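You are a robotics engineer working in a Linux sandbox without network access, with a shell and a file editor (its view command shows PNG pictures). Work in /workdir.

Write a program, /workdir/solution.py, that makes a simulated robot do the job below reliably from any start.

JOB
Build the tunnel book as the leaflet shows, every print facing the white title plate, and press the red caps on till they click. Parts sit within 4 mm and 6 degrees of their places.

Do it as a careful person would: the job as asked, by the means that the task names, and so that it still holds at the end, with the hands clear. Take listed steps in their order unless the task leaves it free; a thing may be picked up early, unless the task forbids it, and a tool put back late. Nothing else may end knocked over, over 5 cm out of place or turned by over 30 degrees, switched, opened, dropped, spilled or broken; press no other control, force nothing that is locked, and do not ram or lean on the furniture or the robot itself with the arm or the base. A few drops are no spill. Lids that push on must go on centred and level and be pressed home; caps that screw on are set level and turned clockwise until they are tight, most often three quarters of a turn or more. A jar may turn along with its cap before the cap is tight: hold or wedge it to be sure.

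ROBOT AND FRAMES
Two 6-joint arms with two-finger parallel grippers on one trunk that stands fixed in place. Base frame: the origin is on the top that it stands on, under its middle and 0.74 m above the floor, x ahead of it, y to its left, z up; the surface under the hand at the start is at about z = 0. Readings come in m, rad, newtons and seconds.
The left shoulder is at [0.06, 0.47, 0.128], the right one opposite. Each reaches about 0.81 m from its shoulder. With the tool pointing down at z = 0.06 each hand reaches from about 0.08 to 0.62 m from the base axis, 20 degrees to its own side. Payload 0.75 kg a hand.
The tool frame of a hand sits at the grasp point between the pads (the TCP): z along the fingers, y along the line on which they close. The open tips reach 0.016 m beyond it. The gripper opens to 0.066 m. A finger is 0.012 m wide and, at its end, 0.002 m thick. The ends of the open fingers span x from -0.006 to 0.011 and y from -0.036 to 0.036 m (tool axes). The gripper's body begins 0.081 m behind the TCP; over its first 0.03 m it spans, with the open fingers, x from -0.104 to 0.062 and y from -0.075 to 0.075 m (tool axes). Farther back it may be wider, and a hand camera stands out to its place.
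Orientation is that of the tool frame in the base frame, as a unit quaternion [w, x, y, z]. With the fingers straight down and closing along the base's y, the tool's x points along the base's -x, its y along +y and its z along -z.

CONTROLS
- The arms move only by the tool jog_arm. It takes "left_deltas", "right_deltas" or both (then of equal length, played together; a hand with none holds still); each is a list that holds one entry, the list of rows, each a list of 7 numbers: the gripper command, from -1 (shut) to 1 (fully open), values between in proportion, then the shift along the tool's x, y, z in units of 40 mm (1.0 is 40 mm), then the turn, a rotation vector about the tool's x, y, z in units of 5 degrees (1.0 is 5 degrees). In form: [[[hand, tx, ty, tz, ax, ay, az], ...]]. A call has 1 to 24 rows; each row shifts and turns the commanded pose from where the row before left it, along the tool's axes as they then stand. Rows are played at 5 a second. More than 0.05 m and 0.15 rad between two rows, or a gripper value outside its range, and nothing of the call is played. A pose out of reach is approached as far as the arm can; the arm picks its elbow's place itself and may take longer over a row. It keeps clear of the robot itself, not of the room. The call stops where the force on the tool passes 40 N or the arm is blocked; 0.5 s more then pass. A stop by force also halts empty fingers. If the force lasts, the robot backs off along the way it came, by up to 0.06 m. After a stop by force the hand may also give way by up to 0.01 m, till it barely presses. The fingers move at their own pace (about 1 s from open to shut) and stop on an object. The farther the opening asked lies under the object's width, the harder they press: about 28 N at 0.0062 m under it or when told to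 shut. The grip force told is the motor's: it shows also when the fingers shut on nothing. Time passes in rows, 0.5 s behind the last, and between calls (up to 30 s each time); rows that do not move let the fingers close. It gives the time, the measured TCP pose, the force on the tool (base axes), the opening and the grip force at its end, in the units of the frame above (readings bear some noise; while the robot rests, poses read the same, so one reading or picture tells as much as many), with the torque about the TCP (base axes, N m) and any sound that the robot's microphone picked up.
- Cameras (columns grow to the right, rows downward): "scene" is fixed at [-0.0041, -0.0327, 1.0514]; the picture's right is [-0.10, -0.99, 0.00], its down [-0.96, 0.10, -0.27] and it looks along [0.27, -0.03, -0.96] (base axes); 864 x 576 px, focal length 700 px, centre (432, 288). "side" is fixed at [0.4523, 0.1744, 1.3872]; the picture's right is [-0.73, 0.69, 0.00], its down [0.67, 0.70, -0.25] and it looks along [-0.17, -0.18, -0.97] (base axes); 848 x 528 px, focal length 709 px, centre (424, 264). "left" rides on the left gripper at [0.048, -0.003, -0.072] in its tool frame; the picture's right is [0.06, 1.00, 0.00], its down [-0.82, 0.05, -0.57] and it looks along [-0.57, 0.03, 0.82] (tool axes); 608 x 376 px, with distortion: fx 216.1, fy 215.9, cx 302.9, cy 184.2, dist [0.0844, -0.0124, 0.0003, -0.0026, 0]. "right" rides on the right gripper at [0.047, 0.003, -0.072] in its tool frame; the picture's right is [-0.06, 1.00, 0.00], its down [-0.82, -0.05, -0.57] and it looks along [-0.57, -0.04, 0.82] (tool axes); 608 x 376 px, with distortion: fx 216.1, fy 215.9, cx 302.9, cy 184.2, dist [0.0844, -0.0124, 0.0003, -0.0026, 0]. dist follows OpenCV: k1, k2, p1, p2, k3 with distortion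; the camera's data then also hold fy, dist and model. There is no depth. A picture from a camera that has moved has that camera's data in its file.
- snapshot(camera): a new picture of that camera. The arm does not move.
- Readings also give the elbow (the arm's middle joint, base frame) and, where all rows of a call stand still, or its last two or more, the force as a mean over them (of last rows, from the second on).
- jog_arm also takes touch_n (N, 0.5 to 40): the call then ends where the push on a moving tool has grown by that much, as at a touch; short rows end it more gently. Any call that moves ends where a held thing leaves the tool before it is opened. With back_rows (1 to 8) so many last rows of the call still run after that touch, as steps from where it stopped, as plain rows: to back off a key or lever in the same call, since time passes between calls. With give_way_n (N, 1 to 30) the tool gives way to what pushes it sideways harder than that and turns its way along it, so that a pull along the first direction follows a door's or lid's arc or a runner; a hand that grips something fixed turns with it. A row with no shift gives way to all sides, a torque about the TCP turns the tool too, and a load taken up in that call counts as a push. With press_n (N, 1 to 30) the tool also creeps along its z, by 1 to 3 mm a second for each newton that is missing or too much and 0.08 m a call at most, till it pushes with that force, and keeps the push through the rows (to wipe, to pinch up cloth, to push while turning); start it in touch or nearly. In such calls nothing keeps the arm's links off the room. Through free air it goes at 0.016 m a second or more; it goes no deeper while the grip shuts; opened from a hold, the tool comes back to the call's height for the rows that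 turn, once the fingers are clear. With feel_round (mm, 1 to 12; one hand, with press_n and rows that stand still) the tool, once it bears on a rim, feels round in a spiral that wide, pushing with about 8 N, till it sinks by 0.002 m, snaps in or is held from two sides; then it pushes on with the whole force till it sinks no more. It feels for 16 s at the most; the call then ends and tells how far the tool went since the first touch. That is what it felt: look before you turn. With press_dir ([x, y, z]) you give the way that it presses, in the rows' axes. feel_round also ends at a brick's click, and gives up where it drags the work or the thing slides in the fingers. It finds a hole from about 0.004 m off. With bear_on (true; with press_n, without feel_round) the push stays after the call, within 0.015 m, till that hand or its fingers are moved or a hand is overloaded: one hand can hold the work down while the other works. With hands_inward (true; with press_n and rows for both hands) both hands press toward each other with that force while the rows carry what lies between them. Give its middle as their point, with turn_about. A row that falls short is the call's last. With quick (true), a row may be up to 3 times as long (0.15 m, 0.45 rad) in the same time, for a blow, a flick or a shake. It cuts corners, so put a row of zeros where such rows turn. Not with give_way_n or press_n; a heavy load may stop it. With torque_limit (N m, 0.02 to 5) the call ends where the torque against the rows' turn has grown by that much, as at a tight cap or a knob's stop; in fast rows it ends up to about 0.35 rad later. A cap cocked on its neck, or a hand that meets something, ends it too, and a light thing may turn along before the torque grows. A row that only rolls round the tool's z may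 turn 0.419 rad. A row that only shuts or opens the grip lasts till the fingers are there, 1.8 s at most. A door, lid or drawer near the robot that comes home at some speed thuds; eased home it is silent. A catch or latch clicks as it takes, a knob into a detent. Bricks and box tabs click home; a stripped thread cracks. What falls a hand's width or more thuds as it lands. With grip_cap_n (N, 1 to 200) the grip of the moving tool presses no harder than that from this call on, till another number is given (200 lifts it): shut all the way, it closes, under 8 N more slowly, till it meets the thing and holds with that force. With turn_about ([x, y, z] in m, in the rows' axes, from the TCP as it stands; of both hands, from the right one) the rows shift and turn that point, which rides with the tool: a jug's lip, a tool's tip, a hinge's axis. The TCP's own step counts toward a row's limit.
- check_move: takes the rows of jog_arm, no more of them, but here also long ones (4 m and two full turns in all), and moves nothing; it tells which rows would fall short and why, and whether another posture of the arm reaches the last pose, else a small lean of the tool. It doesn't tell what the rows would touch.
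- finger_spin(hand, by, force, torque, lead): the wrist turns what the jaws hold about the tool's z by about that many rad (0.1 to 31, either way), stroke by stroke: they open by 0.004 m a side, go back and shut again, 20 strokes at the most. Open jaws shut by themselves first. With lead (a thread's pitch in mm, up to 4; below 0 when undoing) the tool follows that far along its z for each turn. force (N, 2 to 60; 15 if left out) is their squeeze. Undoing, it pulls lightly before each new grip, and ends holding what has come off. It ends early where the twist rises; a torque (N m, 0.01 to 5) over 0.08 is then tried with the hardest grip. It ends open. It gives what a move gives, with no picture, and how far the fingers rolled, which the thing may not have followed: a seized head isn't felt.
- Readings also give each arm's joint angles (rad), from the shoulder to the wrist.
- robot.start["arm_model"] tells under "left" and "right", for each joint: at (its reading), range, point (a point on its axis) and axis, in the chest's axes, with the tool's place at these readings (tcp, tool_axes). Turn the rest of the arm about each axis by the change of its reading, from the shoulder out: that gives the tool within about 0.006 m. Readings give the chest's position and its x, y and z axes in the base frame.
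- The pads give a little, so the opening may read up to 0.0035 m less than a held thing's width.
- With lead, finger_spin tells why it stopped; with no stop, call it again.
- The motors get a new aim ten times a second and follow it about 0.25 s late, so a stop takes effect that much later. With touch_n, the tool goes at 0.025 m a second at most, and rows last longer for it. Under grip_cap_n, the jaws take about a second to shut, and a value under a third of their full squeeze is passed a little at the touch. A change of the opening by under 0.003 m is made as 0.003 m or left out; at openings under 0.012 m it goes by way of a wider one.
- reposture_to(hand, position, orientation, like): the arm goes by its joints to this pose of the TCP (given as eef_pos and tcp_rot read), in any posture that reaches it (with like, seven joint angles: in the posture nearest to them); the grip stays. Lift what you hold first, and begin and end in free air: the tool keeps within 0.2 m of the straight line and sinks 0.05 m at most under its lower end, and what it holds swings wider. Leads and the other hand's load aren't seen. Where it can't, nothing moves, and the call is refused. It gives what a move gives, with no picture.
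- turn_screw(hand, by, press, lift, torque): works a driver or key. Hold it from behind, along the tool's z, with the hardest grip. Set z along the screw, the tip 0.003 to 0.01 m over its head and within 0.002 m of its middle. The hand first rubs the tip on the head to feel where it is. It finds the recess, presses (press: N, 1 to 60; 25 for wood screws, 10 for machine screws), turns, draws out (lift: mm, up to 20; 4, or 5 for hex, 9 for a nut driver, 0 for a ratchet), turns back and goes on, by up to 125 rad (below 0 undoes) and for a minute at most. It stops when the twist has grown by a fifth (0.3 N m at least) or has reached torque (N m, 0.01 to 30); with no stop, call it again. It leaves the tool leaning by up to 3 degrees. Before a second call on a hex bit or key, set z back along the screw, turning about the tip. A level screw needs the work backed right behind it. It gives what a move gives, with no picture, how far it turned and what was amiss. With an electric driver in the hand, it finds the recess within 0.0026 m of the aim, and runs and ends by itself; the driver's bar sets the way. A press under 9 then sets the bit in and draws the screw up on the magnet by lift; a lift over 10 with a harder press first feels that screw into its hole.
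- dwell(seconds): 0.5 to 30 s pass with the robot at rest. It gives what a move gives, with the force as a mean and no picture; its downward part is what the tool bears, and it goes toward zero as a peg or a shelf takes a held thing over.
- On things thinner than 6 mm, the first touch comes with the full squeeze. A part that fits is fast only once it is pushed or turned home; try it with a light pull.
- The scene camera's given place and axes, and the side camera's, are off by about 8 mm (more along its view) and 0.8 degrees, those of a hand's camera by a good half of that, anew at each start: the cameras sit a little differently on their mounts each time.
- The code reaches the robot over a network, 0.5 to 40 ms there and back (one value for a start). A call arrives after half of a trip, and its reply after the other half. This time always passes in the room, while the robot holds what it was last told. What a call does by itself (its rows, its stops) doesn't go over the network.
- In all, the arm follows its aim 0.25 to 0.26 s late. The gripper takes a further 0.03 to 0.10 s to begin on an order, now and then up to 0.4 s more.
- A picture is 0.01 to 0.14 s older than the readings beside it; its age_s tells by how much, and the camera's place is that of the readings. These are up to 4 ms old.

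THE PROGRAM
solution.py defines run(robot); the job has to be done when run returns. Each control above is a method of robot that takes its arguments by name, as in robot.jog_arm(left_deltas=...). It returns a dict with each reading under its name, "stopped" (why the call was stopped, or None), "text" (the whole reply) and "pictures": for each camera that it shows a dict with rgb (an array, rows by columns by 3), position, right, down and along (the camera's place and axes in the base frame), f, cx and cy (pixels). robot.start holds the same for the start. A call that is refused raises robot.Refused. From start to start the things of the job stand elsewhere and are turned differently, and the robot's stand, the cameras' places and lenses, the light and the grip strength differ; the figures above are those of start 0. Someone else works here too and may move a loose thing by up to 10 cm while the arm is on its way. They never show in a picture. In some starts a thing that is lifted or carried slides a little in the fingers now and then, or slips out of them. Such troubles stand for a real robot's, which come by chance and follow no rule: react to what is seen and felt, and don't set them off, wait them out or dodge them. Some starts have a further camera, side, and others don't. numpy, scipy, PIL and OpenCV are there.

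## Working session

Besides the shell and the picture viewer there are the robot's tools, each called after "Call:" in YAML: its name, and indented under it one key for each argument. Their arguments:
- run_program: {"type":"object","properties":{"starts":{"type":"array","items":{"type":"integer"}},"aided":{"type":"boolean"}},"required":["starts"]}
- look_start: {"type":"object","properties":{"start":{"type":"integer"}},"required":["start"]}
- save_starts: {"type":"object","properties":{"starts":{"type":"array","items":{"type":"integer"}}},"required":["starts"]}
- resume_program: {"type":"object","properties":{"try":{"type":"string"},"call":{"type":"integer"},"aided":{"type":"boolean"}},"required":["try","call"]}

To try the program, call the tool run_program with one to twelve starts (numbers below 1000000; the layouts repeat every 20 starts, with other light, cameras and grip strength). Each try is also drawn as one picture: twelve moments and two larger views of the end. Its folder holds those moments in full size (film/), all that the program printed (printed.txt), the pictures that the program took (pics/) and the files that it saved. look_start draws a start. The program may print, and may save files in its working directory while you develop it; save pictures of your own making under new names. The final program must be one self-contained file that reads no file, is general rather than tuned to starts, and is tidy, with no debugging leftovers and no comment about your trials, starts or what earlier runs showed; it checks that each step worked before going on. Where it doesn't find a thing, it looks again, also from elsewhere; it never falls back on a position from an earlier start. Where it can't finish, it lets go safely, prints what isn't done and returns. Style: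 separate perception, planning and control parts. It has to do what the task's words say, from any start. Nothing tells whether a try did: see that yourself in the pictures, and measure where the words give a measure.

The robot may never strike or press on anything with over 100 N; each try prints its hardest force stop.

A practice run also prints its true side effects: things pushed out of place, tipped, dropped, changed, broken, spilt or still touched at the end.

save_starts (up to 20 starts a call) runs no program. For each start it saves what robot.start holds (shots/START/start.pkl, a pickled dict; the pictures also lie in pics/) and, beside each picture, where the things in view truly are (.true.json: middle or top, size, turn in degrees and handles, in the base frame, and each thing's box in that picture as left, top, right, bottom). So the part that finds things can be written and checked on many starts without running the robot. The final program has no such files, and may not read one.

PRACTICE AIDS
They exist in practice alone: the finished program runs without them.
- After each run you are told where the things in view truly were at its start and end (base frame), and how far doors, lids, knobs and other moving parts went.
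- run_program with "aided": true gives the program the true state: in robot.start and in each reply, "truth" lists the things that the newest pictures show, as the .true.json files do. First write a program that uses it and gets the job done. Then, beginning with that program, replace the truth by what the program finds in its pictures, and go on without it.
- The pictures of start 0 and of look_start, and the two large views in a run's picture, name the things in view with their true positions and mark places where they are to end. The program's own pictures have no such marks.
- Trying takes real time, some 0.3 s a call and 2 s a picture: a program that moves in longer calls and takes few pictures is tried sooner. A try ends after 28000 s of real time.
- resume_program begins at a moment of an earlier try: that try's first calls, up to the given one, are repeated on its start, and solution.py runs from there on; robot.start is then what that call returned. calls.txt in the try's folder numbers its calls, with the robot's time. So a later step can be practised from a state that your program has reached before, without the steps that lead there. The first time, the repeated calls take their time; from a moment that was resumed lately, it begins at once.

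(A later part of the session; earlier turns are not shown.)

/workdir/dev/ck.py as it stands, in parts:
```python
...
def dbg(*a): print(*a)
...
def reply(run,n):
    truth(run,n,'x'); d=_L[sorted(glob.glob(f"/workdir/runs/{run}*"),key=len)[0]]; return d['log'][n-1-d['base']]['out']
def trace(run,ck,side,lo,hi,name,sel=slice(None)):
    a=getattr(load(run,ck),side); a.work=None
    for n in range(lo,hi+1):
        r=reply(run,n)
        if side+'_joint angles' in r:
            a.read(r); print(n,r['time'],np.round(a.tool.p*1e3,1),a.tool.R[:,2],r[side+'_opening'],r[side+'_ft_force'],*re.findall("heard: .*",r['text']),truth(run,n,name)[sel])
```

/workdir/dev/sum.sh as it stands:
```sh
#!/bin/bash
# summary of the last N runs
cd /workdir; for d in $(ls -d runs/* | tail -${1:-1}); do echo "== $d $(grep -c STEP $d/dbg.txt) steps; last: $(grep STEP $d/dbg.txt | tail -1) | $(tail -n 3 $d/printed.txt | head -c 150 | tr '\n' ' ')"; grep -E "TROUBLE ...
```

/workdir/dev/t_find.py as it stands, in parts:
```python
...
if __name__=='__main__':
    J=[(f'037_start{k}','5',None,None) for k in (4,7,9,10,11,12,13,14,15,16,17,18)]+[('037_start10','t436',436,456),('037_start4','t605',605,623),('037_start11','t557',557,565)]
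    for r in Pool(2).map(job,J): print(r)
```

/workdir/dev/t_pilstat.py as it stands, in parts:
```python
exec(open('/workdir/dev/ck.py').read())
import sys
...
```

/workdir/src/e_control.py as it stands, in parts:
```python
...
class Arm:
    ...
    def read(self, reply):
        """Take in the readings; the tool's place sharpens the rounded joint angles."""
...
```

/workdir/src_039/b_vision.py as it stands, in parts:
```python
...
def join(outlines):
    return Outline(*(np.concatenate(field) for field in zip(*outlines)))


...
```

Call:
run_program:
  starts: [42,43,45,47,49,51,53,57,54,56,44,50]
  aided: true

```text
start 42: the program ran to its end; ended at 1002 s after 701 calls; force stops 0; side effects: none; picture: runs/040_start42/film.png
truly, at the start (base frame, m): black scene card middle [0.325, 0.15, 0.071], turned -90.0 degrees; green scene card middle [0.445, 0.15, 0.071], turned -90.0 degrees; teal scene card middle [0.245, 0.15, 0.071], turned -90.0 degrees; blue scene card middle [0.365, 0.15, 0.071], turned -90.0 degrees; purple scene card middle [0.285, 0.15, 0.071], turned -90.0 degrees; orange scene card middle [0.405, 0.15, 0.071], turned -90.0 degrees; pillar middle [0.255, -0.23, 0.08], turned 90.0 degrees; pillar middle [0.315, -0.23, 0.08], turned 90.0 degrees; pillar middle [0.375, -0.23, 0.08], turned 90.0 degrees; pillar middle [0.435, -0.23, 0.08], turned 90.0 degrees; top rail middle [0.335, -0.352, 0.023], turned -90.0 degrees; top rail middle [0.431, -0.44, 0.023], turned 92.0 degrees; red end cap middle [0.16, -0.287, 0.009], turned -162.0 degrees; red end cap middle [0.206, -0.324, 0.027], turned 175.0 degrees; red end cap middle [0.478, -0.213, 0.027], turned -116.0 degrees; red end cap middle [0.512, -0.277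, 0.027], turned -179.0 degrees
truly, at the end (base frame, m): black scene card middle [0.279, -0.079, 0.077], turned -90.0 degrees; green scene card middle [0.303, -0.08, 0.077], turned -90.0 degrees; teal scene card middle [0.325, -0.08, 0.077], turned -90.0 degrees; blue scene card middle [0.345, -0.08, 0.077], turned -90.0 degrees; purple scene card middle [0.367, -0.08, 0.077], turned -90.0 degrees; orange scene card middle [0.389, -0.08, 0.077], turned -90.0 degrees; pillar middle [0.263, -0.148, 0.086], turned 134.0 degrees; pillar middle [0.407, -0.012, 0.086], turned 17.0 degrees; pillar middle [0.262, -0.011, 0.086], turned 90.0 degrees; pillar middle [0.406, -0.148, 0.086], turned 146.0 degrees; top rail middle [0.335, -0.147, 0.135], turned -90.0 degrees; top rail middle [0.334, -0.012, 0.135], turned 90.0 degrees; red end cap middle [0.407, -0.012, 0.148], turned -61.0 degrees; red end cap middle [0.263, -0.148, 0.148], turned -163.0 degrees; red end cap middle [0.262, -0.011, 0.148], turned 125.0 degrees; red end cap middle [0.406, -0.148, 0.148], turned -99.0 degrees

start 43: the program ran to its end; ended at 1001 s after 729 calls; force stops 0; side effects: none; picture: runs/040_start43/film.png
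truly, at the start (base frame, m): black scene card middle [0.325, 0.25, 0.071], turned -90.0 degrees; green scene card middle [0.445, 0.25, 0.071], turned -90.0 degrees; teal scene card middle [0.245, 0.25, 0.071], turned -90.0 degrees; blue scene card middle [0.365, 0.25, 0.071], turned -90.0 degrees; purple scene card middle [0.285, 0.25, 0.071], turned -90.0 degrees; orange scene card middle [0.405, 0.25, 0.071], turned -90.0 degrees; pillar middle [0.255, -0.13, 0.08], turned 90.0 degrees; pillar middle [0.315, -0.13, 0.08], turned 90.0 degrees; pillar middle [0.375, -0.13, 0.08], turned 90.0 degrees; pillar middle [0.435, -0.13, 0.08], turned 90.0 degrees; top rail middle [0.335, -0.252, 0.023], turned -90.0 degrees; top rail middle [0.357, -0.356, 0.023], turned -65.0 degrees; red end cap middle [0.163, -0.188, 0.009], turned -107.0 degrees; red end cap middle [0.232, -0.211, 0.027], turned -58.0 degrees; red end cap middle [0.501, -0.167, 0.027], turned 139.0 degrees; red end cap middle [0.474, 0.098, 0.027], turned -140.0 degrees
truly, at the end (base frame, m): black scene card middle [0.281, 0.02, 0.077], turned -90.0 degrees; green scene card middle [0.302, 0.02, 0.077], turned -90.0 degrees; teal scene card middle [0.326, 0.022, 0.077], turned -90.0 degrees; blue scene card middle [0.348, 0.02, 0.077], turned -90.0 degrees; purple scene card middle [0.371, 0.02, 0.077], turned -90.0 degrees; orange scene card middle [0.39, 0.021, 0.077], turned -90.0 degrees; pillar middle [0.263, -0.047, 0.086], turned 135.0 degrees; pillar middle [0.407, 0.089, 0.086], turned 16.0 degrees; pillar middle [0.263, 0.089, 0.086], turned 75.0 degrees; pillar middle [0.408, -0.047, 0.086], turned 146.0 degrees; top rail middle [0.336, -0.048, 0.135], turned 90.0 degrees; top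 rail middle [0.334, 0.09, 0.135], turned 90.0 degrees; red end cap middle [0.263, 0.089, 0.148], turned 33.0 degrees; red end cap middle [0.263, -0.047, 0.148], turned -58.0 degrees; red end cap middle [0.408, -0.047, 0.148], turned -161.0 degrees; red end cap middle [0.407, 0.089, 0.148], turned -160.0 degrees

start 45: the program ran to its end; ended at 911 s after 563 calls; force stops 0; side effects: none; picture: runs/040_start45/film.png
truly, at the start (base frame, m): black scene card middle [0.325, 0.25, 0.071], turned -90.0 degrees; green scene card middle [0.445, 0.25, 0.071], turned -90.0 degrees; teal scene card middle [0.245, 0.25, 0.071], turned -90.0 degrees; blue scene card middle [0.365, 0.25, 0.071], turned -90.0 degrees; purple scene card middle [0.285, 0.25, 0.071], turned -90.0 degrees; orange scene card middle [0.405, 0.25, 0.071], turned -90.0 degrees; pillar middle [0.255, -0.13, 0.08], turned 90.0 degrees; pillar middle [0.315, -0.13, 0.08], turned 90.0 degrees; pillar middle [0.375, -0.13, 0.08], turned 90.0 degrees; pillar middle [0.435, -0.13, 0.08], turned 90.0 degrees; top rail middle [0.335, -0.252, 0.023], turned -90.0 degrees; top rail middle [0.367, -0.339, 0.023], turned -70.0 degrees; red end cap middle [0.17, -0.212, 0.009], turned -51.0 degrees; red end cap middle [0.14, -0.155, 0.009], turned 69.0 degrees; red end cap middle [0.486, 0.015, 0.027], turned 25.0 degrees; red end cap middle [0.473, -0.145, 0.027], turned -129.0 degrees
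truly, at the end (base frame, m): black scene card middle [0.282, 0.02, 0.077], turned -90.0 degrees; green scene card middle [0.304, 0.02, 0.077], turned -90.0 degrees; teal scene card middle [0.326, 0.021, 0.077], turned -90.0 degrees; blue scene card middle [0.346, 0.02, 0.077], turned -90.0 degrees; purple scene card middle [0.37, 0.019, 0.077], turned -90.0 degrees; orange scene card middle [0.392, 0.019, 0.077], turned -90.0 degrees; pillar middle [0.263, -0.048, 0.086], turned 102.0 degrees; pillar middle [0.407, 0.088, 0.086], turned 17.0 degrees; pillar middle [0.263, 0.089, 0.086], turned 85.0 degrees; pillar middle [0.406, -0.048, 0.086], turned 165.0 degrees; top rail middle [0.335, -0.252, 0.023], turned -90.0 degrees; top rail middle [0.266, 0.059, 0.099], turned 90.0 degrees; red end cap middle [0.17, -0.212, 0.009], turned -51.0 degrees; red end cap middle [0.14, -0.155, 0.009], turned 69.0 degrees; red end cap middle [0.109, 0.15, 0.009], turned -135.0 degrees; red end cap middle [0.151, 0.149, 0.009], turned 151.0 degrees
Stopped: no rail can be brought to its seat. Not done: rail 1, rail 2, cap 1, cap 2, cap 3, cap 4, clearing the hands

start 47: the program ran to its end; ended at 1213 s after 811 calls; force stops 0; side effects: none; picture: runs/040_start47/film.png
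truly, at the start (base frame, m): black scene card middle [0.325, 0.25, 0.071], turned -90.0 degrees; green scene card middle [0.445, 0.25, 0.071], turned -90.0 degrees; teal scene card middle [0.245, 0.25, 0.071], turned -90.0 degrees; blue scene card middle [0.365, 0.25, 0.071], turned -90.0 degrees; purple scene card middle [0.285, 0.25, 0.071], turned -90.0 degrees; orange scene card middle [0.405, 0.25, 0.071], turned -90.0 degrees; pillar middle [0.255, -0.13, 0.08], turned 90.0 degrees; pillar middle [0.315, -0.13, 0.08], turned 90.0 degrees; pillar middle [0.375, -0.13, 0.08], turned 90.0 degrees; pillar middle [0.435, -0.13, 0.08], turned 90.0 degrees; top rail middle [0.335, -0.252, 0.023], turned -90.0 degrees; top rail middle [0.335, -0.318, 0.023], turned -90.0 degrees; red end cap middle [0.159, -0.22, 0.009], turned 33.0 degrees; red end cap middle [0.156, -0.198, 0.009], turned 20.0 degrees; red end cap middle [0.481, -0.144, 0.027], turned -52.0 degrees; red end cap middle [0.488, -0.069, 0.027], turned -24.0 degrees
truly, at the end (base frame, m): black scene card middle [0.28, 0.021, 0.077], turned -90.0 degrees; green scene card middle [0.304, 0.021, 0.077], turned -90.0 degrees; teal scene card middle [0.326, 0.021, 0.077], turned -90.0 degrees; blue scene card middle [0.348, 0.02, 0.077], turned -90.0 degrees; purple scene card middle [0.37, 0.02, 0.077], turned -90.0 degrees; orange scene card middle [0.392, 0.02, 0.077], turned -90.0 degrees; pillar middle [0.263, -0.047, 0.086], turned 42.0 degrees; pillar middle [0.407, 0.089, 0.086], turned 61.0 degrees; pillar middle [0.263, 0.088, 0.086], turned 100.0 degrees; pillar middle [0.407, -0.047, 0.086], turned 164.0 degrees; top rail middle [0.335, 0.089, 0.135], turned 90.0 degrees; top rail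 middle [0.334, -0.048, 0.135], turned -90.0 degrees; red end cap middle [0.263, 0.089, 0.148], turned -26.0 degrees; red end cap middle [0.407, 0.089, 0.148], turned 74.0 degrees; red end cap middle [0.407, -0.047, 0.148], turned 165.0 degrees; red end cap middle [0.263, -0.047, 0.148], turned 136.0 degrees

start 49: the program ran to its end; ended at 1024 s after 721 calls; force stops 3, the hardest at 40 N; side effects: none; picture: runs/040_start49/film.png
truly, at the start (base frame, m): black scene card middle [0.325, 0.25, 0.071], turned -90.0 degrees; green scene card middle [0.445, 0.25, 0.071], turned -90.0 degrees; teal scene card middle [0.245, 0.25, 0.071], turned -90.0 degrees; blue scene card middle [0.365, 0.25, 0.071], turned -90.0 degrees; purple scene card middle [0.285, 0.25, 0.071], turned -90.0 degrees; orange scene card middle [0.405, 0.25, 0.071], turned -90.0 degrees; pillar middle [0.255, -0.13, 0.08], turned 90.0 degrees; pillar middle [0.315, -0.13, 0.08], turned 90.0 degrees; pillar middle [0.375, -0.13, 0.08], turned 90.0 degrees; pillar middle [0.435, -0.13, 0.08], turned 90.0 degrees; top rail middle [0.466, -0.247, 0.023], turned 84.0 degrees; top rail middle [0.427, -0.341, 0.023], turned -104.0 degrees; red end cap middle [0.161, -0.171, 0.009], turned 84.0 degrees; red end cap middle [0.255, -0.236, 0.027], turned -34.0 degrees; red end cap middle [0.497, -0.171, 0.027], turned -69.0 degrees; red end cap middle [0.502, -0.086, 0.027], turned -26.0 degrees
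truly, at the end (base frame, m): black scene card middle [0.28, 0.02, 0.077], turned -90.0 degrees; green scene card middle [0.302, 0.02, 0.077], turned -90.0 degrees; teal scene card middle [0.326, 0.021, 0.077], turned -90.0 degrees; blue scene card middle [0.346, 0.02, 0.077], turned -90.0 degrees; purple scene card middle [0.37, 0.021, 0.077], turned -90.0 degrees; orange scene card middle [0.39, 0.02, 0.077], turned -90.0 degrees; pillar middle [0.263, -0.047, 0.086], turned 43.0 degrees; pillar middle [0.407, 0.089, 0.086], turned 105.0 degrees; pillar middle [0.263, 0.089, 0.086], turned 147.0 degrees; pillar middle [0.407, -0.047, 0.086], turned 169.0 degrees; top rail middle [0.335, 0.089, 0.135], turned -90.0 degrees; top rail middle [0.336, -0.047, 0.135], turned -91.0 degrees; red end cap middle [0.407, 0.089, 0.148], turned 45.0 degrees; red end cap middle [0.263, -0.047, 0.148], turned -37.0 degrees; red end cap middle [0.407, -0.047, 0.148], turned 13.0 degrees; red end cap middle [0.263, 0.089, 0.148], turned 173.0 degrees

start 51: the program ran to its end; ended at 1132 s after 820 calls; force stops 0; side effects: none; picture: runs/040_start51/film.png
truly, at the start (base frame, m): black scene card middle [0.325, 0.25, 0.071], turned -90.0 degrees; green scene card middle [0.445, 0.25, 0.071], turned -90.0 degrees; teal scene card middle [0.245, 0.25, 0.071], turned -90.0 degrees; blue scene card middle [0.365, 0.25, 0.071], turned -90.0 degrees; purple scene card middle [0.285, 0.25, 0.071], turned -90.0 degrees; orange scene card middle [0.405, 0.25, 0.071], turned -90.0 degrees; pillar middle [0.255, -0.13, 0.08], turned 90.0 degrees; pillar middle [0.315, -0.13, 0.08], turned 90.0 degrees; pillar middle [0.375, -0.13, 0.08], turned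 90.0 degrees; pillar middle [0.435, -0.13, 0.08], turned 90.0 degrees; top rail middle [0.335, -0.252, 0.023], turned -90.0 degrees; top rail middle [0.403, -0.349, 0.023], turned -104.0 degrees; red end cap middle [0.185, -0.156, 0.009], turned 81.0 degrees; red end cap middle [0.177, -0.198, 0.009], turned 20.0 degrees; red end cap middle [0.375, -0.192, 0.027], turned 90.0 degrees; red end cap middle [0.494, -0.121, 0.027], turned 167.0 degrees
truly, at the end (base frame, m): black scene card middle [0.28, 0.021, 0.077], turned -90.0 degrees; green scene card middle [0.302, 0.02, 0.077], turned -90.0 degrees; teal scene card middle [0.326, 0.02, 0.077], turned -90.0 degrees; blue scene card middle [0.346, 0.019, 0.077], turned -90.0 degrees; purple scene card middle [0.368, 0.019, 0.077], turned -90.0 degrees; orange scene card middle [0.392, 0.019, 0.077], turned -90.0 degrees; pillar middle [0.262, -0.047, 0.086], turned 104.0 degrees; pillar middle [0.407, 0.088, 0.086], turned 15.0 degrees; pillar middle [0.263, 0.089, 0.086], turned 59.0 degrees; pillar middle [0.406, -0.048, 0.086], turned 165.0 degrees; top rail middle [0.335, -0.047, 0.135], turned 90.0 degrees; top rail middle [0.335, 0.088, 0.135], turned -91.0 degrees; red end cap middle [0.263, 0.089, 0.148], turned -133.0 degrees; red end cap middle [0.406, -0.048, 0.148], turned -120.0 degrees; red end cap middle [0.262, -0.047, 0.148], turned 110.0 degrees; red end cap middle [0.407, 0.088, 0.148], turned 31.0 degrees

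start 53: the program ran to its end; ended at 993 s after 677 calls; force stops 0; side effects: none; picture: runs/040_start53/film.png
truly, at the start (base frame, m): black scene card middle [0.325, 0.25, 0.071], turned -90.0 degrees; green scene card middle [0.445, 0.25, 0.071], turned -90.0 degrees; teal scene card middle [0.245, 0.25, 0.071], turned -90.0 degrees; blue scene card middle [0.365, 0.25, 0.071], turned -90.0 degrees; purple scene card middle [0.285, 0.25, 0.071], turned -90.0 degrees; orange scene card middle [0.405, 0.25, 0.071], turned -90.0 degrees; pillar middle [0.255, -0.13, 0.08], turned 90.0 degrees; pillar middle [0.315, -0.13, 0.08], turned 90.0 degrees; pillar middle [0.375, -0.13, 0.08], turned 90.0 degrees; pillar middle [0.435, -0.13, 0.08], turned 90.0 degrees; top rail middle [0.335, -0.252, 0.023], turned -90.0 degrees; top rail middle [0.373, -0.358, 0.023], turned 121.0 degrees; red end cap middle [0.175, -0.208, 0.009], turned 94.0 degrees; red end cap middle [0.171, -0.154, 0.009], turned 43.0 degrees; red end cap middle [0.492, -0.086, 0.027], turned 52.0 degrees; red end cap middle [0.435, -0.192, 0.027], turned 90.0 degrees
truly, at the end (base frame, m): black scene card middle [0.28, 0.021, 0.077], turned -90.0 degrees; green scene card middle [0.302, 0.021, 0.077], turned -90.0 degrees; teal scene card middle [0.326, 0.021, 0.077], turned -90.0 degrees; blue scene card middle [0.348, 0.021, 0.077], turned -90.0 degrees; purple scene card middle [0.37, 0.02, 0.077], turned -90.0 degrees; orange scene card middle [0.392, 0.02, 0.077], turned -90.0 degrees; pillar middle [0.263, -0.048, 0.086], turned 74.0 degrees; pillar middle [0.407, 0.089, 0.086], turned 124.0 degrees; pillar middle [0.263, 0.089, 0.086], turned -179.0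 degrees; pillar middle [0.407, -0.047, 0.086], turned 149.0 degrees; top rail middle [0.335, -0.047, 0.135], turned 90.0 degrees; top rail middle [0.334, 0.089, 0.135], turned -90.0 degrees; red end cap middle [0.263, 0.089, 0.148], turned 34.0 degrees; red end cap middle [0.407, 0.089, 0.148], turned -35.0 degrees; red end cap middle [0.407, -0.047, 0.148], turned -45.0 degrees; red end cap middle [0.263, -0.048, 0.148], turned 110.0 degrees

start 57: the program ran to its end; ended at 1028 s after 749 calls; force stops 0; side effects: none; picture: runs/040_start57/film.png
truly, at the start (base frame, m): black scene card middle [0.325, 0.25, 0.071], turned -90.0 degrees; green scene card middle [0.445, 0.25, 0.071], turned -90.0 degrees; teal scene card middle [0.245, 0.25, 0.071], turned -90.0 degrees; blue scene card middle [0.365, 0.25, 0.071], turned -90.0 degrees; purple scene card middle [0.285, 0.25, 0.071], turned -90.0 degrees; orange scene card middle [0.405, 0.25, 0.071], turned -90.0 degrees; pillar middle [0.255, -0.13, 0.08], turned 90.0 degrees; pillar middle [0.315, -0.13, 0.08], turned 90.0 degrees; pillar middle [0.375, -0.13, 0.08], turned 90.0 degrees; pillar middle [0.435, -0.13, 0.08], turned 90.0 degrees; top rail middle [0.468, -0.301, 0.023], turned 173.0 degrees; top rail middle [0.33, -0.368, 0.021], turned -40.0 degrees; red end cap middle [0.151, -0.224, 0.009], turned 76.0 degrees; red end cap middle [0.187, -0.182, 0.009], turned 26.0 degrees; red end cap middle [0.509, -0.187, 0.027], turned -28.0 degrees; red end cap middle [0.504, -0.151, 0.027], turned -80.0 degrees
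truly, at the end (base frame, m): black scene card middle [0.283, 0.021, 0.077], turned -90.0 degrees; green scene card middle [0.302, 0.02, 0.077], turned -90.0 degrees; teal scene card middle [0.327, 0.019, 0.077], turned -90.0 degrees; blue scene card middle [0.346, 0.02, 0.077], turned -90.0 degrees; purple scene card middle [0.37, 0.019, 0.077], turned -90.0 degrees; orange scene card middle [0.393, 0.019, 0.077], turned -90.0 degrees; pillar middle [0.263, -0.048, 0.086], turned 102.0 degrees; pillar middle [0.407, 0.088, 0.086], turned -1.0 degrees; pillar middle [0.263, 0.088, 0.086], turned 75.0 degrees; pillar middle [0.407, -0.048, 0.086], turned 165.0 degrees; top rail middle [0.335, -0.049, 0.135], turned -90.0 degrees; top rail middle [0.336, 0.087, 0.135], turned 90.0 degrees; red end cap middle [0.407, 0.088, 0.148], turned -146.0 degrees; red end cap middle [0.263, -0.048, 0.148], turned 86.0 degrees; red end cap middle [0.263, 0.088, 0.148], turned -167.0 degrees; red end cap middle [0.407, -0.048, 0.148], turned 119.0 degrees

start 54: the program ran to its end; ended at 1192 s after 834 calls; force stops 0; side effects: none; picture: runs/040_start54/film.png
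truly, at the start (base frame, m): black scene card middle [0.275, 0.25, 0.071], turned -90.0 degrees; green scene card middle [0.395, 0.25, 0.071], turned -90.0 degrees; teal scene card middle [0.195, 0.25, 0.071], turned -90.0 degrees; blue scene card middle [0.315, 0.25, 0.071], turned -90.0 degrees; purple scene card middle [0.235, 0.25, 0.071], turned -90.0 degrees; orange scene card middle [0.355, 0.25, 0.071], turned -90.0 degrees; pillar middle [0.205, -0.13, 0.08], turned 90.0 degrees; pillar middle [0.265, -0.13, 0.08], turned 90.0 degrees; pillar middle [0.325, -0.13, 0.08], turned 90.0 degrees; pillar middle [0.385, -0.13, 0.08], turned 90.0 degrees; top rail middle [0.387, -0.226, 0.023], turned -93.0 degrees; top rail middle [0.288, -0.37, 0.02], turned -43.0 degrees; red end cap middle [0.223, -0.222, 0.027], turned -98.0 degrees; red end cap middle [0.103, -0.151, 0.009], turned 180.0 degrees; red end cap middle [0.468, -0.108, 0.027], turned 111.0 degrees; red end cap middle [0.415, -0.087, 0.027], turned 159.0 degrees
truly, at the end (base frame, m): black scene card middle [0.23, 0.02, 0.077], turned -90.0 degrees; green scene card middle [0.254, 0.019, 0.077], turned -90.0 degrees; teal scene card middle [0.276, 0.02, 0.077], turned -90.0 degrees; blue scene card middle [0.297, 0.019, 0.077], turned -90.0 degrees; purple scene card middle [0.318, 0.019, 0.077], turned -90.0 degrees; orange scene card middle [0.342, 0.02, 0.077], turned -90.0 degrees; pillar middle [0.212, -0.048, 0.086], turned 87.0 degrees; pillar middle [0.357, 0.088, 0.086], turned 134.0 degrees; pillar middle [0.213, 0.089, 0.086], turned -149.0 degrees; pillar middle [0.356, -0.049, 0.086], turned 138.0 degrees; top rail middle [0.284, -0.049, 0.135], turned 90.0 degrees; top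 rail middle [0.286, 0.089, 0.135], turned 90.0 degrees; red end cap middle [0.212, -0.048, 0.148], turned -78.0 degrees; red end cap middle [0.357, 0.088, 0.148], turned 79.0 degrees; red end cap middle [0.213, 0.089, 0.148], turned -28.0 degrees; red end cap middle [0.357, -0.048, 0.148], turned -102.0 degrees

start 56: the program ran to its end; ended at 1131 s after 788 calls; force stops 0; side effects: none; picture: runs/040_start56/film.png
truly, at the start (base frame, m): black scene card middle [0.275, 0.25, 0.071], turned -90.0 degrees; green scene card middle [0.395, 0.25, 0.071], turned -90.0 degrees; teal scene card middle [0.195, 0.25, 0.071], turned -90.0 degrees; blue scene card middle [0.315, 0.25, 0.071], turned -90.0 degrees; purple scene card middle [0.235, 0.25, 0.071], turned -90.0 degrees; orange scene card middle [0.355, 0.25, 0.071], turned -90.0 degrees; pillar middle [0.205, -0.13, 0.08], turned 90.0 degrees; pillar middle [0.265, -0.13, 0.08], turned 90.0 degrees; pillar middle [0.325, -0.13, 0.08], turned 90.0 degrees; pillar middle [0.385, -0.13, 0.08], turned 90.0 degrees; top rail middle [0.285, -0.252, 0.023], turned -90.0 degrees; top rail middle [0.285, -0.318, 0.023], turned -90.0 degrees; red end cap middle [0.185, -0.21, 0.027], turned 14.0 degrees; red end cap middle [0.145, -0.217, 0.009], turned -143.0 degrees; red end cap middle [0.325, -0.192, 0.027], turned 90.0 degrees; red end cap middle [0.413, 0.012, 0.027], turned -82.0 degrees
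truly, at the end (base frame, m): black scene card middle [0.23, 0.021, 0.077], turned -90.0 degrees; green scene card middle [0.255, 0.02, 0.077], turned -90.0 degrees; teal scene card middle [0.275, 0.021, 0.077], turned -90.0 degrees; blue scene card middle [0.297, 0.02, 0.077], turned -90.0 degrees; purple scene card middle [0.32, 0.02, 0.077], turned -90.0 degrees; orange scene card middle [0.34, 0.021, 0.077], turned -90.0 degrees; pillar middle [0.213, -0.048, 0.086], turned 90.0 degrees; pillar middle [0.358, 0.089, 0.086], turned 16.0 degrees; pillar middle [0.214, 0.089, 0.086], turned 76.0 degrees; pillar middle [0.357, -0.048, 0.086], turned 136.0 degrees; top rail middle [0.286, 0.089, 0.135], turned 90.0 degrees; top rail middle [0.286, -0.048, 0.135], turned -90.0 degrees; red end cap middle [0.214, 0.089, 0.148], turned 111.0 degrees; red end cap middle [0.357, -0.048, 0.148], turned -84.0 degrees; red end cap middle [0.213, -0.048, 0.148], turned 110.0 degrees; red end cap middle [0.358, 0.089, 0.148], turned 154.0 degrees

start 44: the program ran to its end; ended at 1199 s after 838 calls; force stops 0; side effects: none; picture: runs/040_start44/film.png
truly, at the start (base frame, m): black scene card middle [0.275, 0.25, 0.071], turned -90.0 degrees; green scene card middle [0.395, 0.25, 0.071], turned -90.0 degrees; teal scene card middle [0.195, 0.25, 0.071], turned -90.0 degrees; blue scene card middle [0.315, 0.25, 0.071], turned -90.0 degrees; purple scene card middle [0.235, 0.25, 0.071], turned -90.0 degrees; orange scene card middle [0.355, 0.25, 0.071], turned -90.0 degrees; pillar middle [0.205, -0.13, 0.08], turned 90.0 degrees; pillar middle [0.265, -0.13, 0.08], turned 90.0 degrees; pillar middle [0.325, -0.13, 0.08], turned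 90.0 degrees; pillar middle [0.385, -0.13, 0.08], turned 90.0 degrees; top rail middle [0.285, -0.252, 0.023], turned -90.0 degrees; top rail middle [0.376, -0.359, 0.023], turned 41.0 degrees; red end cap middle [0.168, -0.22, 0.027], turned -122.0 degrees; red end cap middle [0.109, -0.206, 0.009], turned 86.0 degrees; red end cap middle [0.405, 0.063, 0.027], turned 143.0 degrees; red end cap middle [0.453, 0.021, 0.027], turned -5.0 degrees
truly, at the end (base frame, m): black scene card middle [0.23, 0.021, 0.077], turned -90.0 degrees; green scene card middle [0.254, 0.021, 0.077], turned -90.0 degrees; teal scene card middle [0.274, 0.021, 0.077], turned -90.0 degrees; blue scene card middle [0.296, 0.021, 0.077], turned -90.0 degrees; purple scene card middle [0.318, 0.021, 0.077], turned -90.0 degrees; orange scene card middle [0.342, 0.02, 0.077], turned -90.0 degrees; pillar middle [0.213, -0.047, 0.086], turned 91.0 degrees; pillar middle [0.357, 0.089, 0.086], turned 16.0 degrees; pillar middle [0.213, 0.089, 0.086], turned 88.0 degrees; pillar middle [0.357, -0.047, 0.086], turned 136.0 degrees; top rail middle [0.284, -0.047, 0.135], turned -90.0 degrees; top rail middle [0.284, 0.089, 0.135], turned 90.0 degrees; red end cap middle [0.213, -0.047, 0.148], turned -122.0 degrees; red end cap middle [0.213, 0.089, 0.148], turned 6.0 degrees; red end cap middle [0.357, 0.089, 0.148], turned -73.0 degrees; red end cap middle [0.357, -0.047, 0.148], turned 172.0 degrees

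start 50: the program ran to its end; ended at 1011 s after 706 calls; force stops 0; side effects: none; picture: runs/040_start50/film.png
truly, at the start (base frame, m): black scene card middle [0.275, 0.2, 0.071], turned -90.0 degrees; green scene card middle [0.395, 0.2, 0.071], turned -90.0 degrees; teal scene card middle [0.195, 0.2, 0.071], turned -90.0 degrees; blue scene card middle [0.315, 0.2, 0.071], turned -90.0 degrees; purple scene card middle [0.235, 0.2, 0.071], turned -90.0 degrees; orange scene card middle [0.355, 0.2, 0.071], turned -90.0 degrees; pillar middle [0.205, -0.18, 0.08], turned 90.0 degrees; pillar middle [0.265, -0.18, 0.08], turned 90.0 degrees; pillar middle [0.325, -0.18, 0.08], turned 90.0 degrees; pillar middle [0.385, -0.18, 0.08], turned 90.0 degrees; top rail middle [0.356, -0.301, 0.023], turned 105.0 degrees; top rail middle [0.285, -0.368, 0.023], turned -90.0 degrees; red end cap middle [0.177, -0.289, 0.027], turned 149.0 degrees; red end cap middle [0.117, -0.235, 0.009], turned -83.0 degrees; red end cap middle [0.431, -0.064, 0.027], turned -45.0 degrees; red end cap middle [0.442, -0.014, 0.027], turned -79.0 degrees
truly, at the end (base frame, m): black scene card middle [0.232, -0.031, 0.077], turned -90.0 degrees; green scene card middle [0.254, -0.03, 0.077], turned -90.0 degrees; teal scene card middle [0.274, -0.031, 0.077], turned -90.0 degrees; blue scene card middle [0.298, -0.029, 0.077], turned -90.0 degrees; purple scene card middle [0.318, -0.03, 0.077], turned -90.0 degrees; orange scene card middle [0.342, -0.03, 0.077], turned -90.0 degrees; pillar middle [0.213, -0.098, 0.086], turned 88.0 degrees; pillar middle [0.357, 0.038, 0.086], turned 132.0 degrees; pillar middle [0.213, 0.038, 0.086], turned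 -135.0 degrees; pillar middle [0.357, -0.098, 0.086], turned -179.0 degrees; top rail middle [0.285, 0.039, 0.135], turned -90.0 degrees; top rail middle [0.286, -0.098, 0.135], turned -90.0 degrees; red end cap middle [0.213, -0.098, 0.148], turned 150.0 degrees; red end cap middle [0.357, -0.098, 0.148], turned -121.0 degrees; red end cap middle [0.357, 0.038, 0.148], turned 117.0 degrees; red end cap middle [0.213, 0.038, 0.148], turned 142.0 degrees
```

```bash
cd /workdir; dev/sum.sh 12 8; sed -n '/STEP 17 /,$p' runs/040_start45/dbg.txt | grep -v -E "settled|    down" | cut -c1-170 | head -45
```

```text
== runs/040_start42 25 steps; last: [699 994s] STEP 23 clearing the hands 0 | 
[512 759s] TROUBLE a cap isn't where it was
== runs/040_start43 26 steps; last: [727 994s] STEP 23 clearing the hands 0 | 
[220 315s] TROUBLE a card didn't find its slot
[428 607s] TROUBLE a pillar didn't enter its hole
== runs/040_start44 29 steps; last: [836 1191s] STEP 23 clearing the hands 0 | 
[210 349s] TROUBLE a card didn't find its slot
[256 403s] TROUBLE a card didn't find its slot
[329 486s] TROUBLE a card didn't find its slot
[549 805s] TROUBLE a rail wasn't gripped
[551 807s] TROUBLE a rail isn't where it was
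== runs/040_start45 27 steps; last: [558 868s] STEP 17  0 | Stopped: no rail can be brought to its seat. Not done: rail 1, rail 2, cap 1, cap 2, cap 3, cap 4, clearing the hands 
[223 358s] TROUBLE a card didn't find its slot
[523 773s] TROUBLE the left arm stopped: stopped in row 8 (left hand): the held thing left the tool; the commanded pose is now the
[523 773s] LOST rail 0.00
[558 868s] TROUBLE no rail can be brought to its seat
[558 868s] TROUBLE no rail can be brought to its seat
[558 868s] TROUBLE no rail can be brought to its seat
[558 868s] TROUBLE no rail can be brought to its seat
[558 868s] TROUBLE no rail can be brought to its seat
== runs/040_start47 24 steps; last: [809 1203s] STEP 23 clearing the hands 0 | 
== runs/040_start49 27 steps; last: [719 1016s] STEP 23 clearing the hands 0 | 
[638 926s] TROUBLE the right arm stopped: stopped in row 2 (right hand): the force on the tool passed its limit at 40 N (the readi
[647 937s] TROUBLE the right arm stopped: stopped in row 2 (right hand): the force on the tool passed its limit at 40 N (the readi
[660 950s] TROUBLE the right arm stopped: stopped in row 2 (right hand): the force on the tool passed its limit at 40 N (the readi
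== runs/040_start50 25 steps; last: [704 1004s] STEP 23 clearing the hands 0 | 
[284 405s] TROUBLE a card didn't enter its slot
== runs/040_start51 26 steps; last: [818 1124s] STEP 23 clearing the hands 0 | 
[578 829s] TROUBLE a cap didn't go over its pin
[680 955s] TROUBLE a cap didn't go over its pin
== runs/040_start53 26 steps; last: [675 984s] STEP 23 clearing the hands 0 | 
[214 315s] TROUBLE a card didn't find its slot
[367 548s] TROUBLE a pillar didn't enter its hole
== runs/040_start54 32 steps; last: [832 1183s] STEP 23 clearing the hands 0 | 
[248 385s] TROUBLE a card didn't find its slot
[287 433s] TROUBLE a card didn't find its slot
[301 448s] TROUBLE a card didn't enter its slot
[313 460s] TROUBLE a card didn't enter its slot
[325 474s] TROUBLE a card didn't find its slot
[491 721s] TROUBLE a pillar didn't enter its hole
[509 740s] TROUBLE a pillar didn't enter its hole
[651 950s] TROUBLE a cap didn't go over its pin
== runs/040_start56 30 steps; last: [786 1123s] STEP 23 clearing the hands 0 | 
[277 426s] TROUBLE a card didn't find its slot
[285 435s] TROUBLE a card didn't find its slot
[293 443s] TROUBLE a card didn't find its slot
[301 451s] TROUBLE a card didn't find its slot
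[310 460s] TROUBLE a card didn't find its slot
[586 868s] TROUBLE a cap didn't go over its pin
== runs/040_start57 24 steps; last: [747 1021s] STEP 23 clearing the hands 0 | 
[505 738s] STEP 17 rail 1 0
[505 738s] allot rail [  85. -100.   85.   85.]
[508 746s]   go left [-184.6    6.5   59.9] 24
[511 755s]   before rail 73 74 [ 0.6  1.3 -0.4  0.6 -0.5  1.1]
[514 758s]   gripped 30.80
[519 767s]   in hand 60 64 [ 1.2  0.2 -0.8  3.8  4.1 -6. ] at [ 90.3  46.3 179.6]
[519 767s]   pin 17 38 [-1.   2.4 -0.1] [ 72.9  71.9 147. ]
[521 770s]   in hand 60 64 [ 0.  -0.1  0.   3.5  1.6  3.8] at [ 85.9  42.  192. ]
[521 770s]   pin 82 110 [-1.9 -1.2  0.1] [ 72.   68.4 147.1]
[523 773s] TROUBLE the left arm stopped: stopped in row 8 (left hand): the held thing left the tool; the commanded pose is now the measured one
[523 773s] CHECKPOINT t523 523
[523 773s] STEP 17 rail 1 1
[523 773s] LOST rail 0.00
[524 774s]   go right [ -30. -300.  250.] 6
[526 776s]   locate right 87 101 [-1.4 -1.  -0.9  2.4 -5.2 -0.6]
[526 776s]   go right [ -30. -140.  250.] 9
[528 779s]   locate right 127 139 [-0.4 -0.9  0.1  1.5 -1.9  0.6]
[528 779s]   go right [ 120. -360.  250.] 12
[530 784s]   locate right 74 74 [ 1.1  1.4  0.4 -2.4  0.6  1.3]
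[530 784s]   go right [ 120. -160.  250.] 9
[532 786s]   locate right 92 102 [ 1.  -0.4 -0.8 -0.2  3.5 -1.1]
[532 786s]   go right [-140. -100.  250.] 11
[534 789s]   locate right 77 90 [-2.1 -1.  -2.2  2.  -5.4  0.2]
[535 793s]   go left [-78.  123.3  86.8] 36
[538 802s] inspect rail [-58.1  91.7  51.3] -> [-58.3  93.1  18.2] [-0. -0.  1.] 8 43
[538 802s]   go left [-53.  124.2 137.6] 52
[542 815s] inspect rail [-61.4  64.6  38.5] -> [-68.6  75.2  42.3] [-0.  0.  1.] 8 60
[542 815s]   go left [  4.6   6.9 200.8] 47
[545 829s] inspect rail [39.   1.1 44.8] -> [47.9  6.1 65.2] [-0.9  0.4 -0. ] 35 76
[545 829s]   go left [-30.4  21.6 187. ] 10
[547 833s] inspect rail [39.7  1.3 45. ] -> [36.6 11.1 49.6] [-0.5  0.4  0.8] 25 53
[547 833s]   go left [100. 220. 250.] 35
[551 849s]   locate left 89 112 [-1.1  1.1 -1.2  0.5 -2.3  0.5]
[551 849s]   go left [-120.  260.  250.] 13
[553 852s]   locate left 70 90 [-3.2 -0.5 -2.5  2.  -9.6 -1.8]
[553 852s]   go right [ -5.3  -4.5 169.5] 39
[556 865s] inspect rail [29.9 -8.6 52.5] -> [26.4 -5.5 44.9] [-0. -0.  1.] 54 103
[556 865s]   go right [ -1.2 -22.  219.5] 8
[558 868s] inspect rail [  6.6 -11.7  50.8] -> [14.2  2.5 42. ] [0.  0.1 1. ] 59 80
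[558 868s] allot rail [-100. -100. -100.   85.]
[558 868s] TROUBLE no rail can be brought to its seat
[558 868s] CHECKPOINT t558 558
[558 868s] STEP 17 rail 1 2
[558 868s] allot rail [-100. -100. -100.   85.]
[558 868s] TROUBLE no rail can be brought to its seat
```

View /workdir/runs/040_start45/film.png

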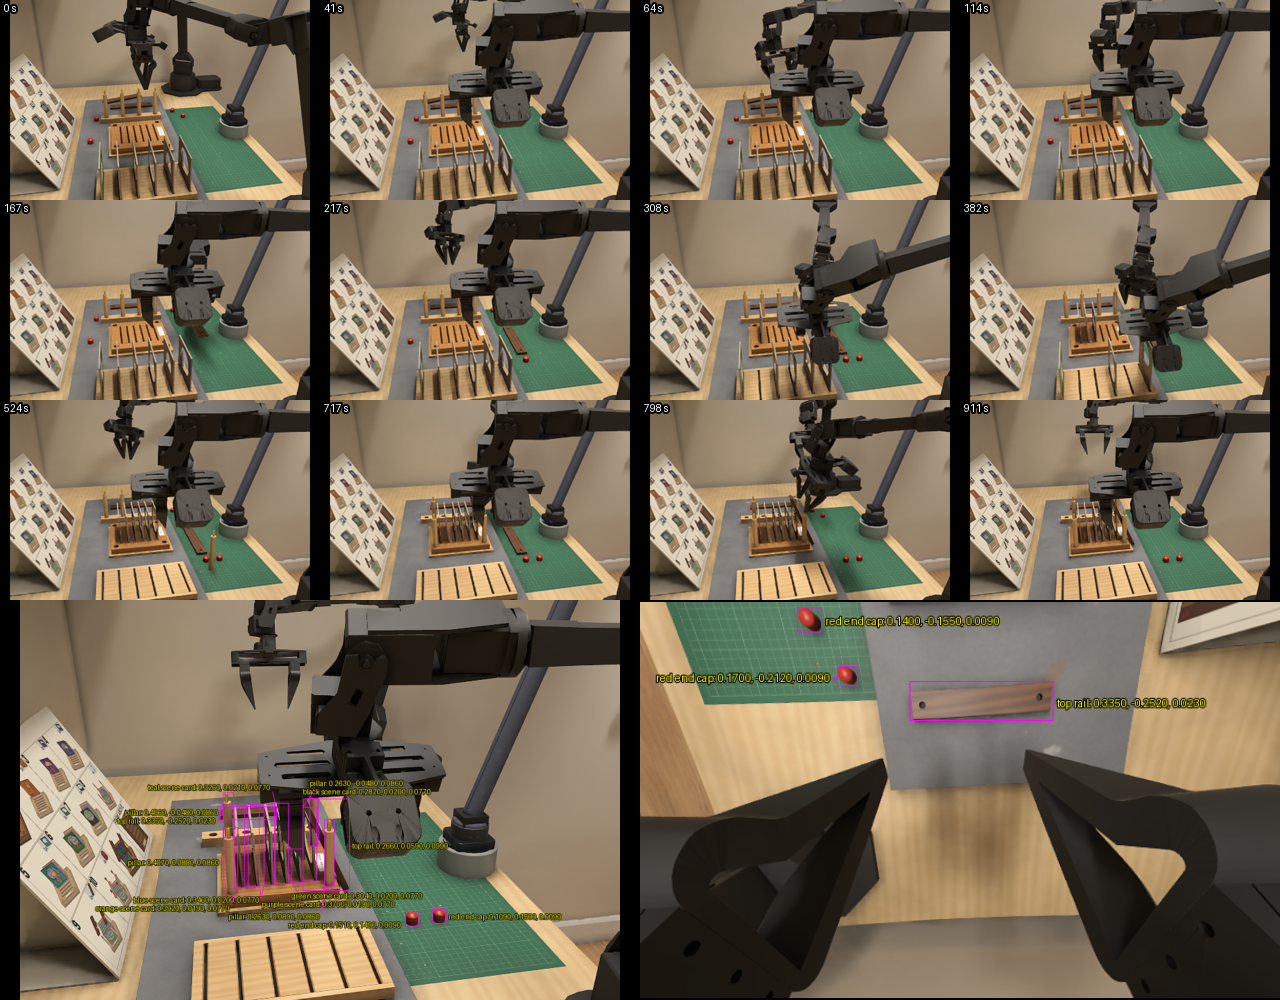

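```bash
cd /workdir && cat > /tmp/a.py <<'E'
exec(open('/workdir/dev/ck.py').read())
trace('040_start45',17,'left',508,524,'rail',slice(1,2))
print(reply('040_start45',523)['text'][:900])
for r in ('037_start10','037_start15'):
    L=open(f'/workdir/runs/{r}/dbg.txt').read().split('\n'); i=[k for k,l in enumerate(L) if 'LOST' in l][0]
    print('\n'.join(l[:150] for l in L[i-14:i+1] if 'settled' not in l))
E
python3 /tmp/a.py 2>&1 | cut -c1-250
```

```text
508 745.8 [-30.6 330.4 244.3] [ 0.   -0.36 -0.93] 0.0445 [0.6, -1.0, -4.3] [([-184, 10, 5], 0, 0.0)]
509 751.3 [-86.3  89.7 214.4] [-0.14  0.1  -0.98] 0.0445 [-8.1, 13.9, -7.6] [([-184, 10, 5], 0, 0.0)]
510 755.2 [-187.8    7.    56.3] [-0.01  0.26 -0.97] 0.0445 [0.6, -5.0, 5.6] [([-184, 10, 5], 0, 0.0)]
512 756.0 [-185.     8.6   42.3] [ 0.    0.26 -0.97] 0.0445 [0.1, -3.9, 4.6] [([-184, 10, 5], 0, 0.0)]
513 757.3 [-183.7    7.3   20.4] [ 0.    0.26 -0.97] 0.0445 [0.6, -4.1, 4.6] [([-184, 10, 5], 0, 0.0)]
514 758.4 [-183.2    7.6   19.3] [ 0.    0.26 -0.97] 0.0308 [1.4, -8.8, 9.0] [([-184, 10, 5], 0, 0.0)]
515 759.8 [-183.2    6.5   45.9] [ 0.    0.26 -0.97] 0.0308 [-0.2, -0.9, -7.2] [([-183, 8, 31], 0, -1.0)]
516 760.5 [-184.1    6.9   62.6] [ 0.    0.25 -0.97] 0.0308 [0.3, 2.3, -7.3] [([-184, 9, 48], 1, 0.0)]
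517 765.9 [ 86.   51.3 213.7] [-0.12 -0.15 -0.98] 0.0308 [-18.9, 17.5, -10.9] [([86, 49, 198], 12, 89.0)]
518 767.0 [ 89.7  48.9 199.3] [-0.12 -0.14 -0.98] 0.0308 [-7.3, 7.0, -1.5] [([90, 47, 183], 12, 89.0)]
520 769.6 [ 82.7  47.8 210.7] [ 0.01 -0.3  -0.95] 0.0308 [16.8, -15.4, 7.1] [([85, 43, 196], 24, 88.0)]
522 772.2 [-48.2  38.  195.6] [-0.26 -0.01 -0.97] 0.0 [0.4, -1.4, 1.2] [([-69, 39, 99], 67, 90.0)]
523 773.0 [-47.8  37.4 200.9] [-0.26 -0.01 -0.97] 0.0 [-11.6, 15.1, -7.2] [([-69, 39, 99], 67, 90.0)]
524 774.3 [-47.7  37.3 201.3] [-0.25 -0.01 -0.97] 0.0 [-10.8, 16.1, -9.0] [([-69, 39, 99], 67, 90.0)]
time: 773.0
left_eef_pos: [0.2839, 0.0531, 0.2022]
left_tcp_rot: [-0.139, -0.019, 0.99, -0.029]
left_ft_force: [-11.6, 15.1, -7.2]
left_torque: [-0.34, -0.15, 0.05]
left_opening: 0.0
left_grip_force: 18.5
left_joint angles: [0.967, 0.485, 0.0, 0.993, 0.269, 1.765, 1.042]
left_elbow: [0.169, 0.312, 0.366]
right_eef_pos: [0.302, -0.3064, 0.2457]
right_tcp_rot: [-0.14, 0.677, 0.708, 0.146]
right_ft_force: [-0.5, -1.0, -0.4]
right_torque: [-0.06, -0.02, -0.01]
right_opening: 0.0257
right_grip_force: 0.1
right_joint angles: [0.335, -0.339, 0.0, 1.916, 0.389, 1.435, 1.833]
right_elbow: [0.019, -0.4841, 0.4309]
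chest position: [0.0, -0.0, 0.128]
chest axes: [[1.0, 0.0, 0.0], [0.0, 1.0, 0.0], [0.0, 0.0, 1.0]]
[418 582s]   upright [ -0.1   1.1 -10.6]
[419 583s]   lowered [  0.3   0.9 -17.4]
[422 587s]   confirm pillar 85 96 [-0.4  0.1  0.4  1.7 -9.9 -0. ] False
[422 587s] CHECKPOINT 17 422
[422 587s] STEP 17 rail 1 0
[422 587s] allot rail [85. 85. 85. 85.]
[423 588s]   go right [   7.2 -338.2   77.2] 22
[426 596s]   before rail 82 93 [ 0.7  0.4 -0.4  1.3 -1.   2.5]
[431 601s]   gripped 30.70
[436 612s] TROUBLE the right arm stopped: stopped in row 9 (right hand): the held thing left the tool; the commanded pose is now the measured one
[436 612s] CHECKPOINT t436 436
[436 612s] STEP 17 rail 1 1
[436 612s] LOST rail 0.00
[406 560s]   go right [-184.8  113.    60.7] 27
[409 567s]   in hand 64 64 [-0.  -0.5  0.1  2.3 -0.   1.5] at [-184.5  111.9   40.9]
[416 585s]   go left [-151.6  112.   109. ] 12
[418 590s] inspect rail [-185.   110.5    5. ] -> [-184.4  110.6   -0.8] [ 0. -0.  1.] 99 106
[418 590s] allot rail [85.  82.4 85.  57.7]
[419 591s]   go left [-183.9  113.6   58.2] 19
[421 596s]   before rail 76 80 [ 0.2  0.8 -1.8  5.5 -2.8 -2.5]
[424 599s]   gripped 30.90
[428 603s] TROUBLE the left arm stopped: stopped in row 1 (left hand): the held thing left the tool; the commanded pose is now the measured one
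[428 603s] CHECKPOINT t428 428
[428 603s] STEP 17 rail 1 4
[428 603s] LOST rail 0.00
```

```bash
cd /workdir && cat > dev/t_slide2.py <<'E'
import glob,re,sys,numpy as np
# z corrections seen in the hand while in free air (before any contact), per start
for d in sorted(sum([glob.glob(f'/workdir/runs/{p}*') for p in sys.argv[1:]],[])):
    out=[]; kind=None; free=False; n=0
    for l in open(d+'/dbg.txt'):
        if 'gripped' in l and 'TROUBLE' not in l:
            w=float(l.split()[-1]); kind='card' if w<5 else 'pil' if w<14.5 else 'cap' if w<22 else 'rail'; free=True; n+=1
        if re.search(r'tap \[|down \[|ends|TROUBLE',l): free=False
        if 'in hand' in l and free:
            a=np.array(re.findall(r'\[([-\d. e]+)\]',l[l.index('in hand'):])[0].split(),float)
            if a[2]<-2.0: out.append(f'{kind}#{n}:{a[2]:.1f}')
        if 'LOST' in l: out.append(f'LOST {kind}#{n}')
    if out: print(d[-11:],n,*out)
E
python3 dev/t_slide2.py 037 038 039 040
```

```text
037_start10 14 LOST rail#14
037_start12 15 card#6:-2.2
037_start15 21 LOST rail#13
/038_start0 11 card#8:-4.1
038_start11 23 rail#16:-2.6
038_start12 12 card#8:-2.1
038_start19 11 card#4:-2.5
/038_start2 23 rail#18:-4.1
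039_start24 22 card#6:-3.3 rail#15:-4.2
039_start32 20 card#8:-4.6
039_start36 17 rail#1:-2.7 card#6:-2.3
040_start42 21 card#8:-2.3
040_start43 19 pil#10:-3.9
040_start44 23 rail#1:-4.6
040_start45 17 LOST rail#17
040_start47 26 rail#1:-4.4
040_start49 20 rail#15:-3.1
040_start51 23 card#9:-2.5
040_start53 19 card#7:-5.3
040_start54 22 pil#14:-3.5
040_start56 22 card#8:-4.3
```

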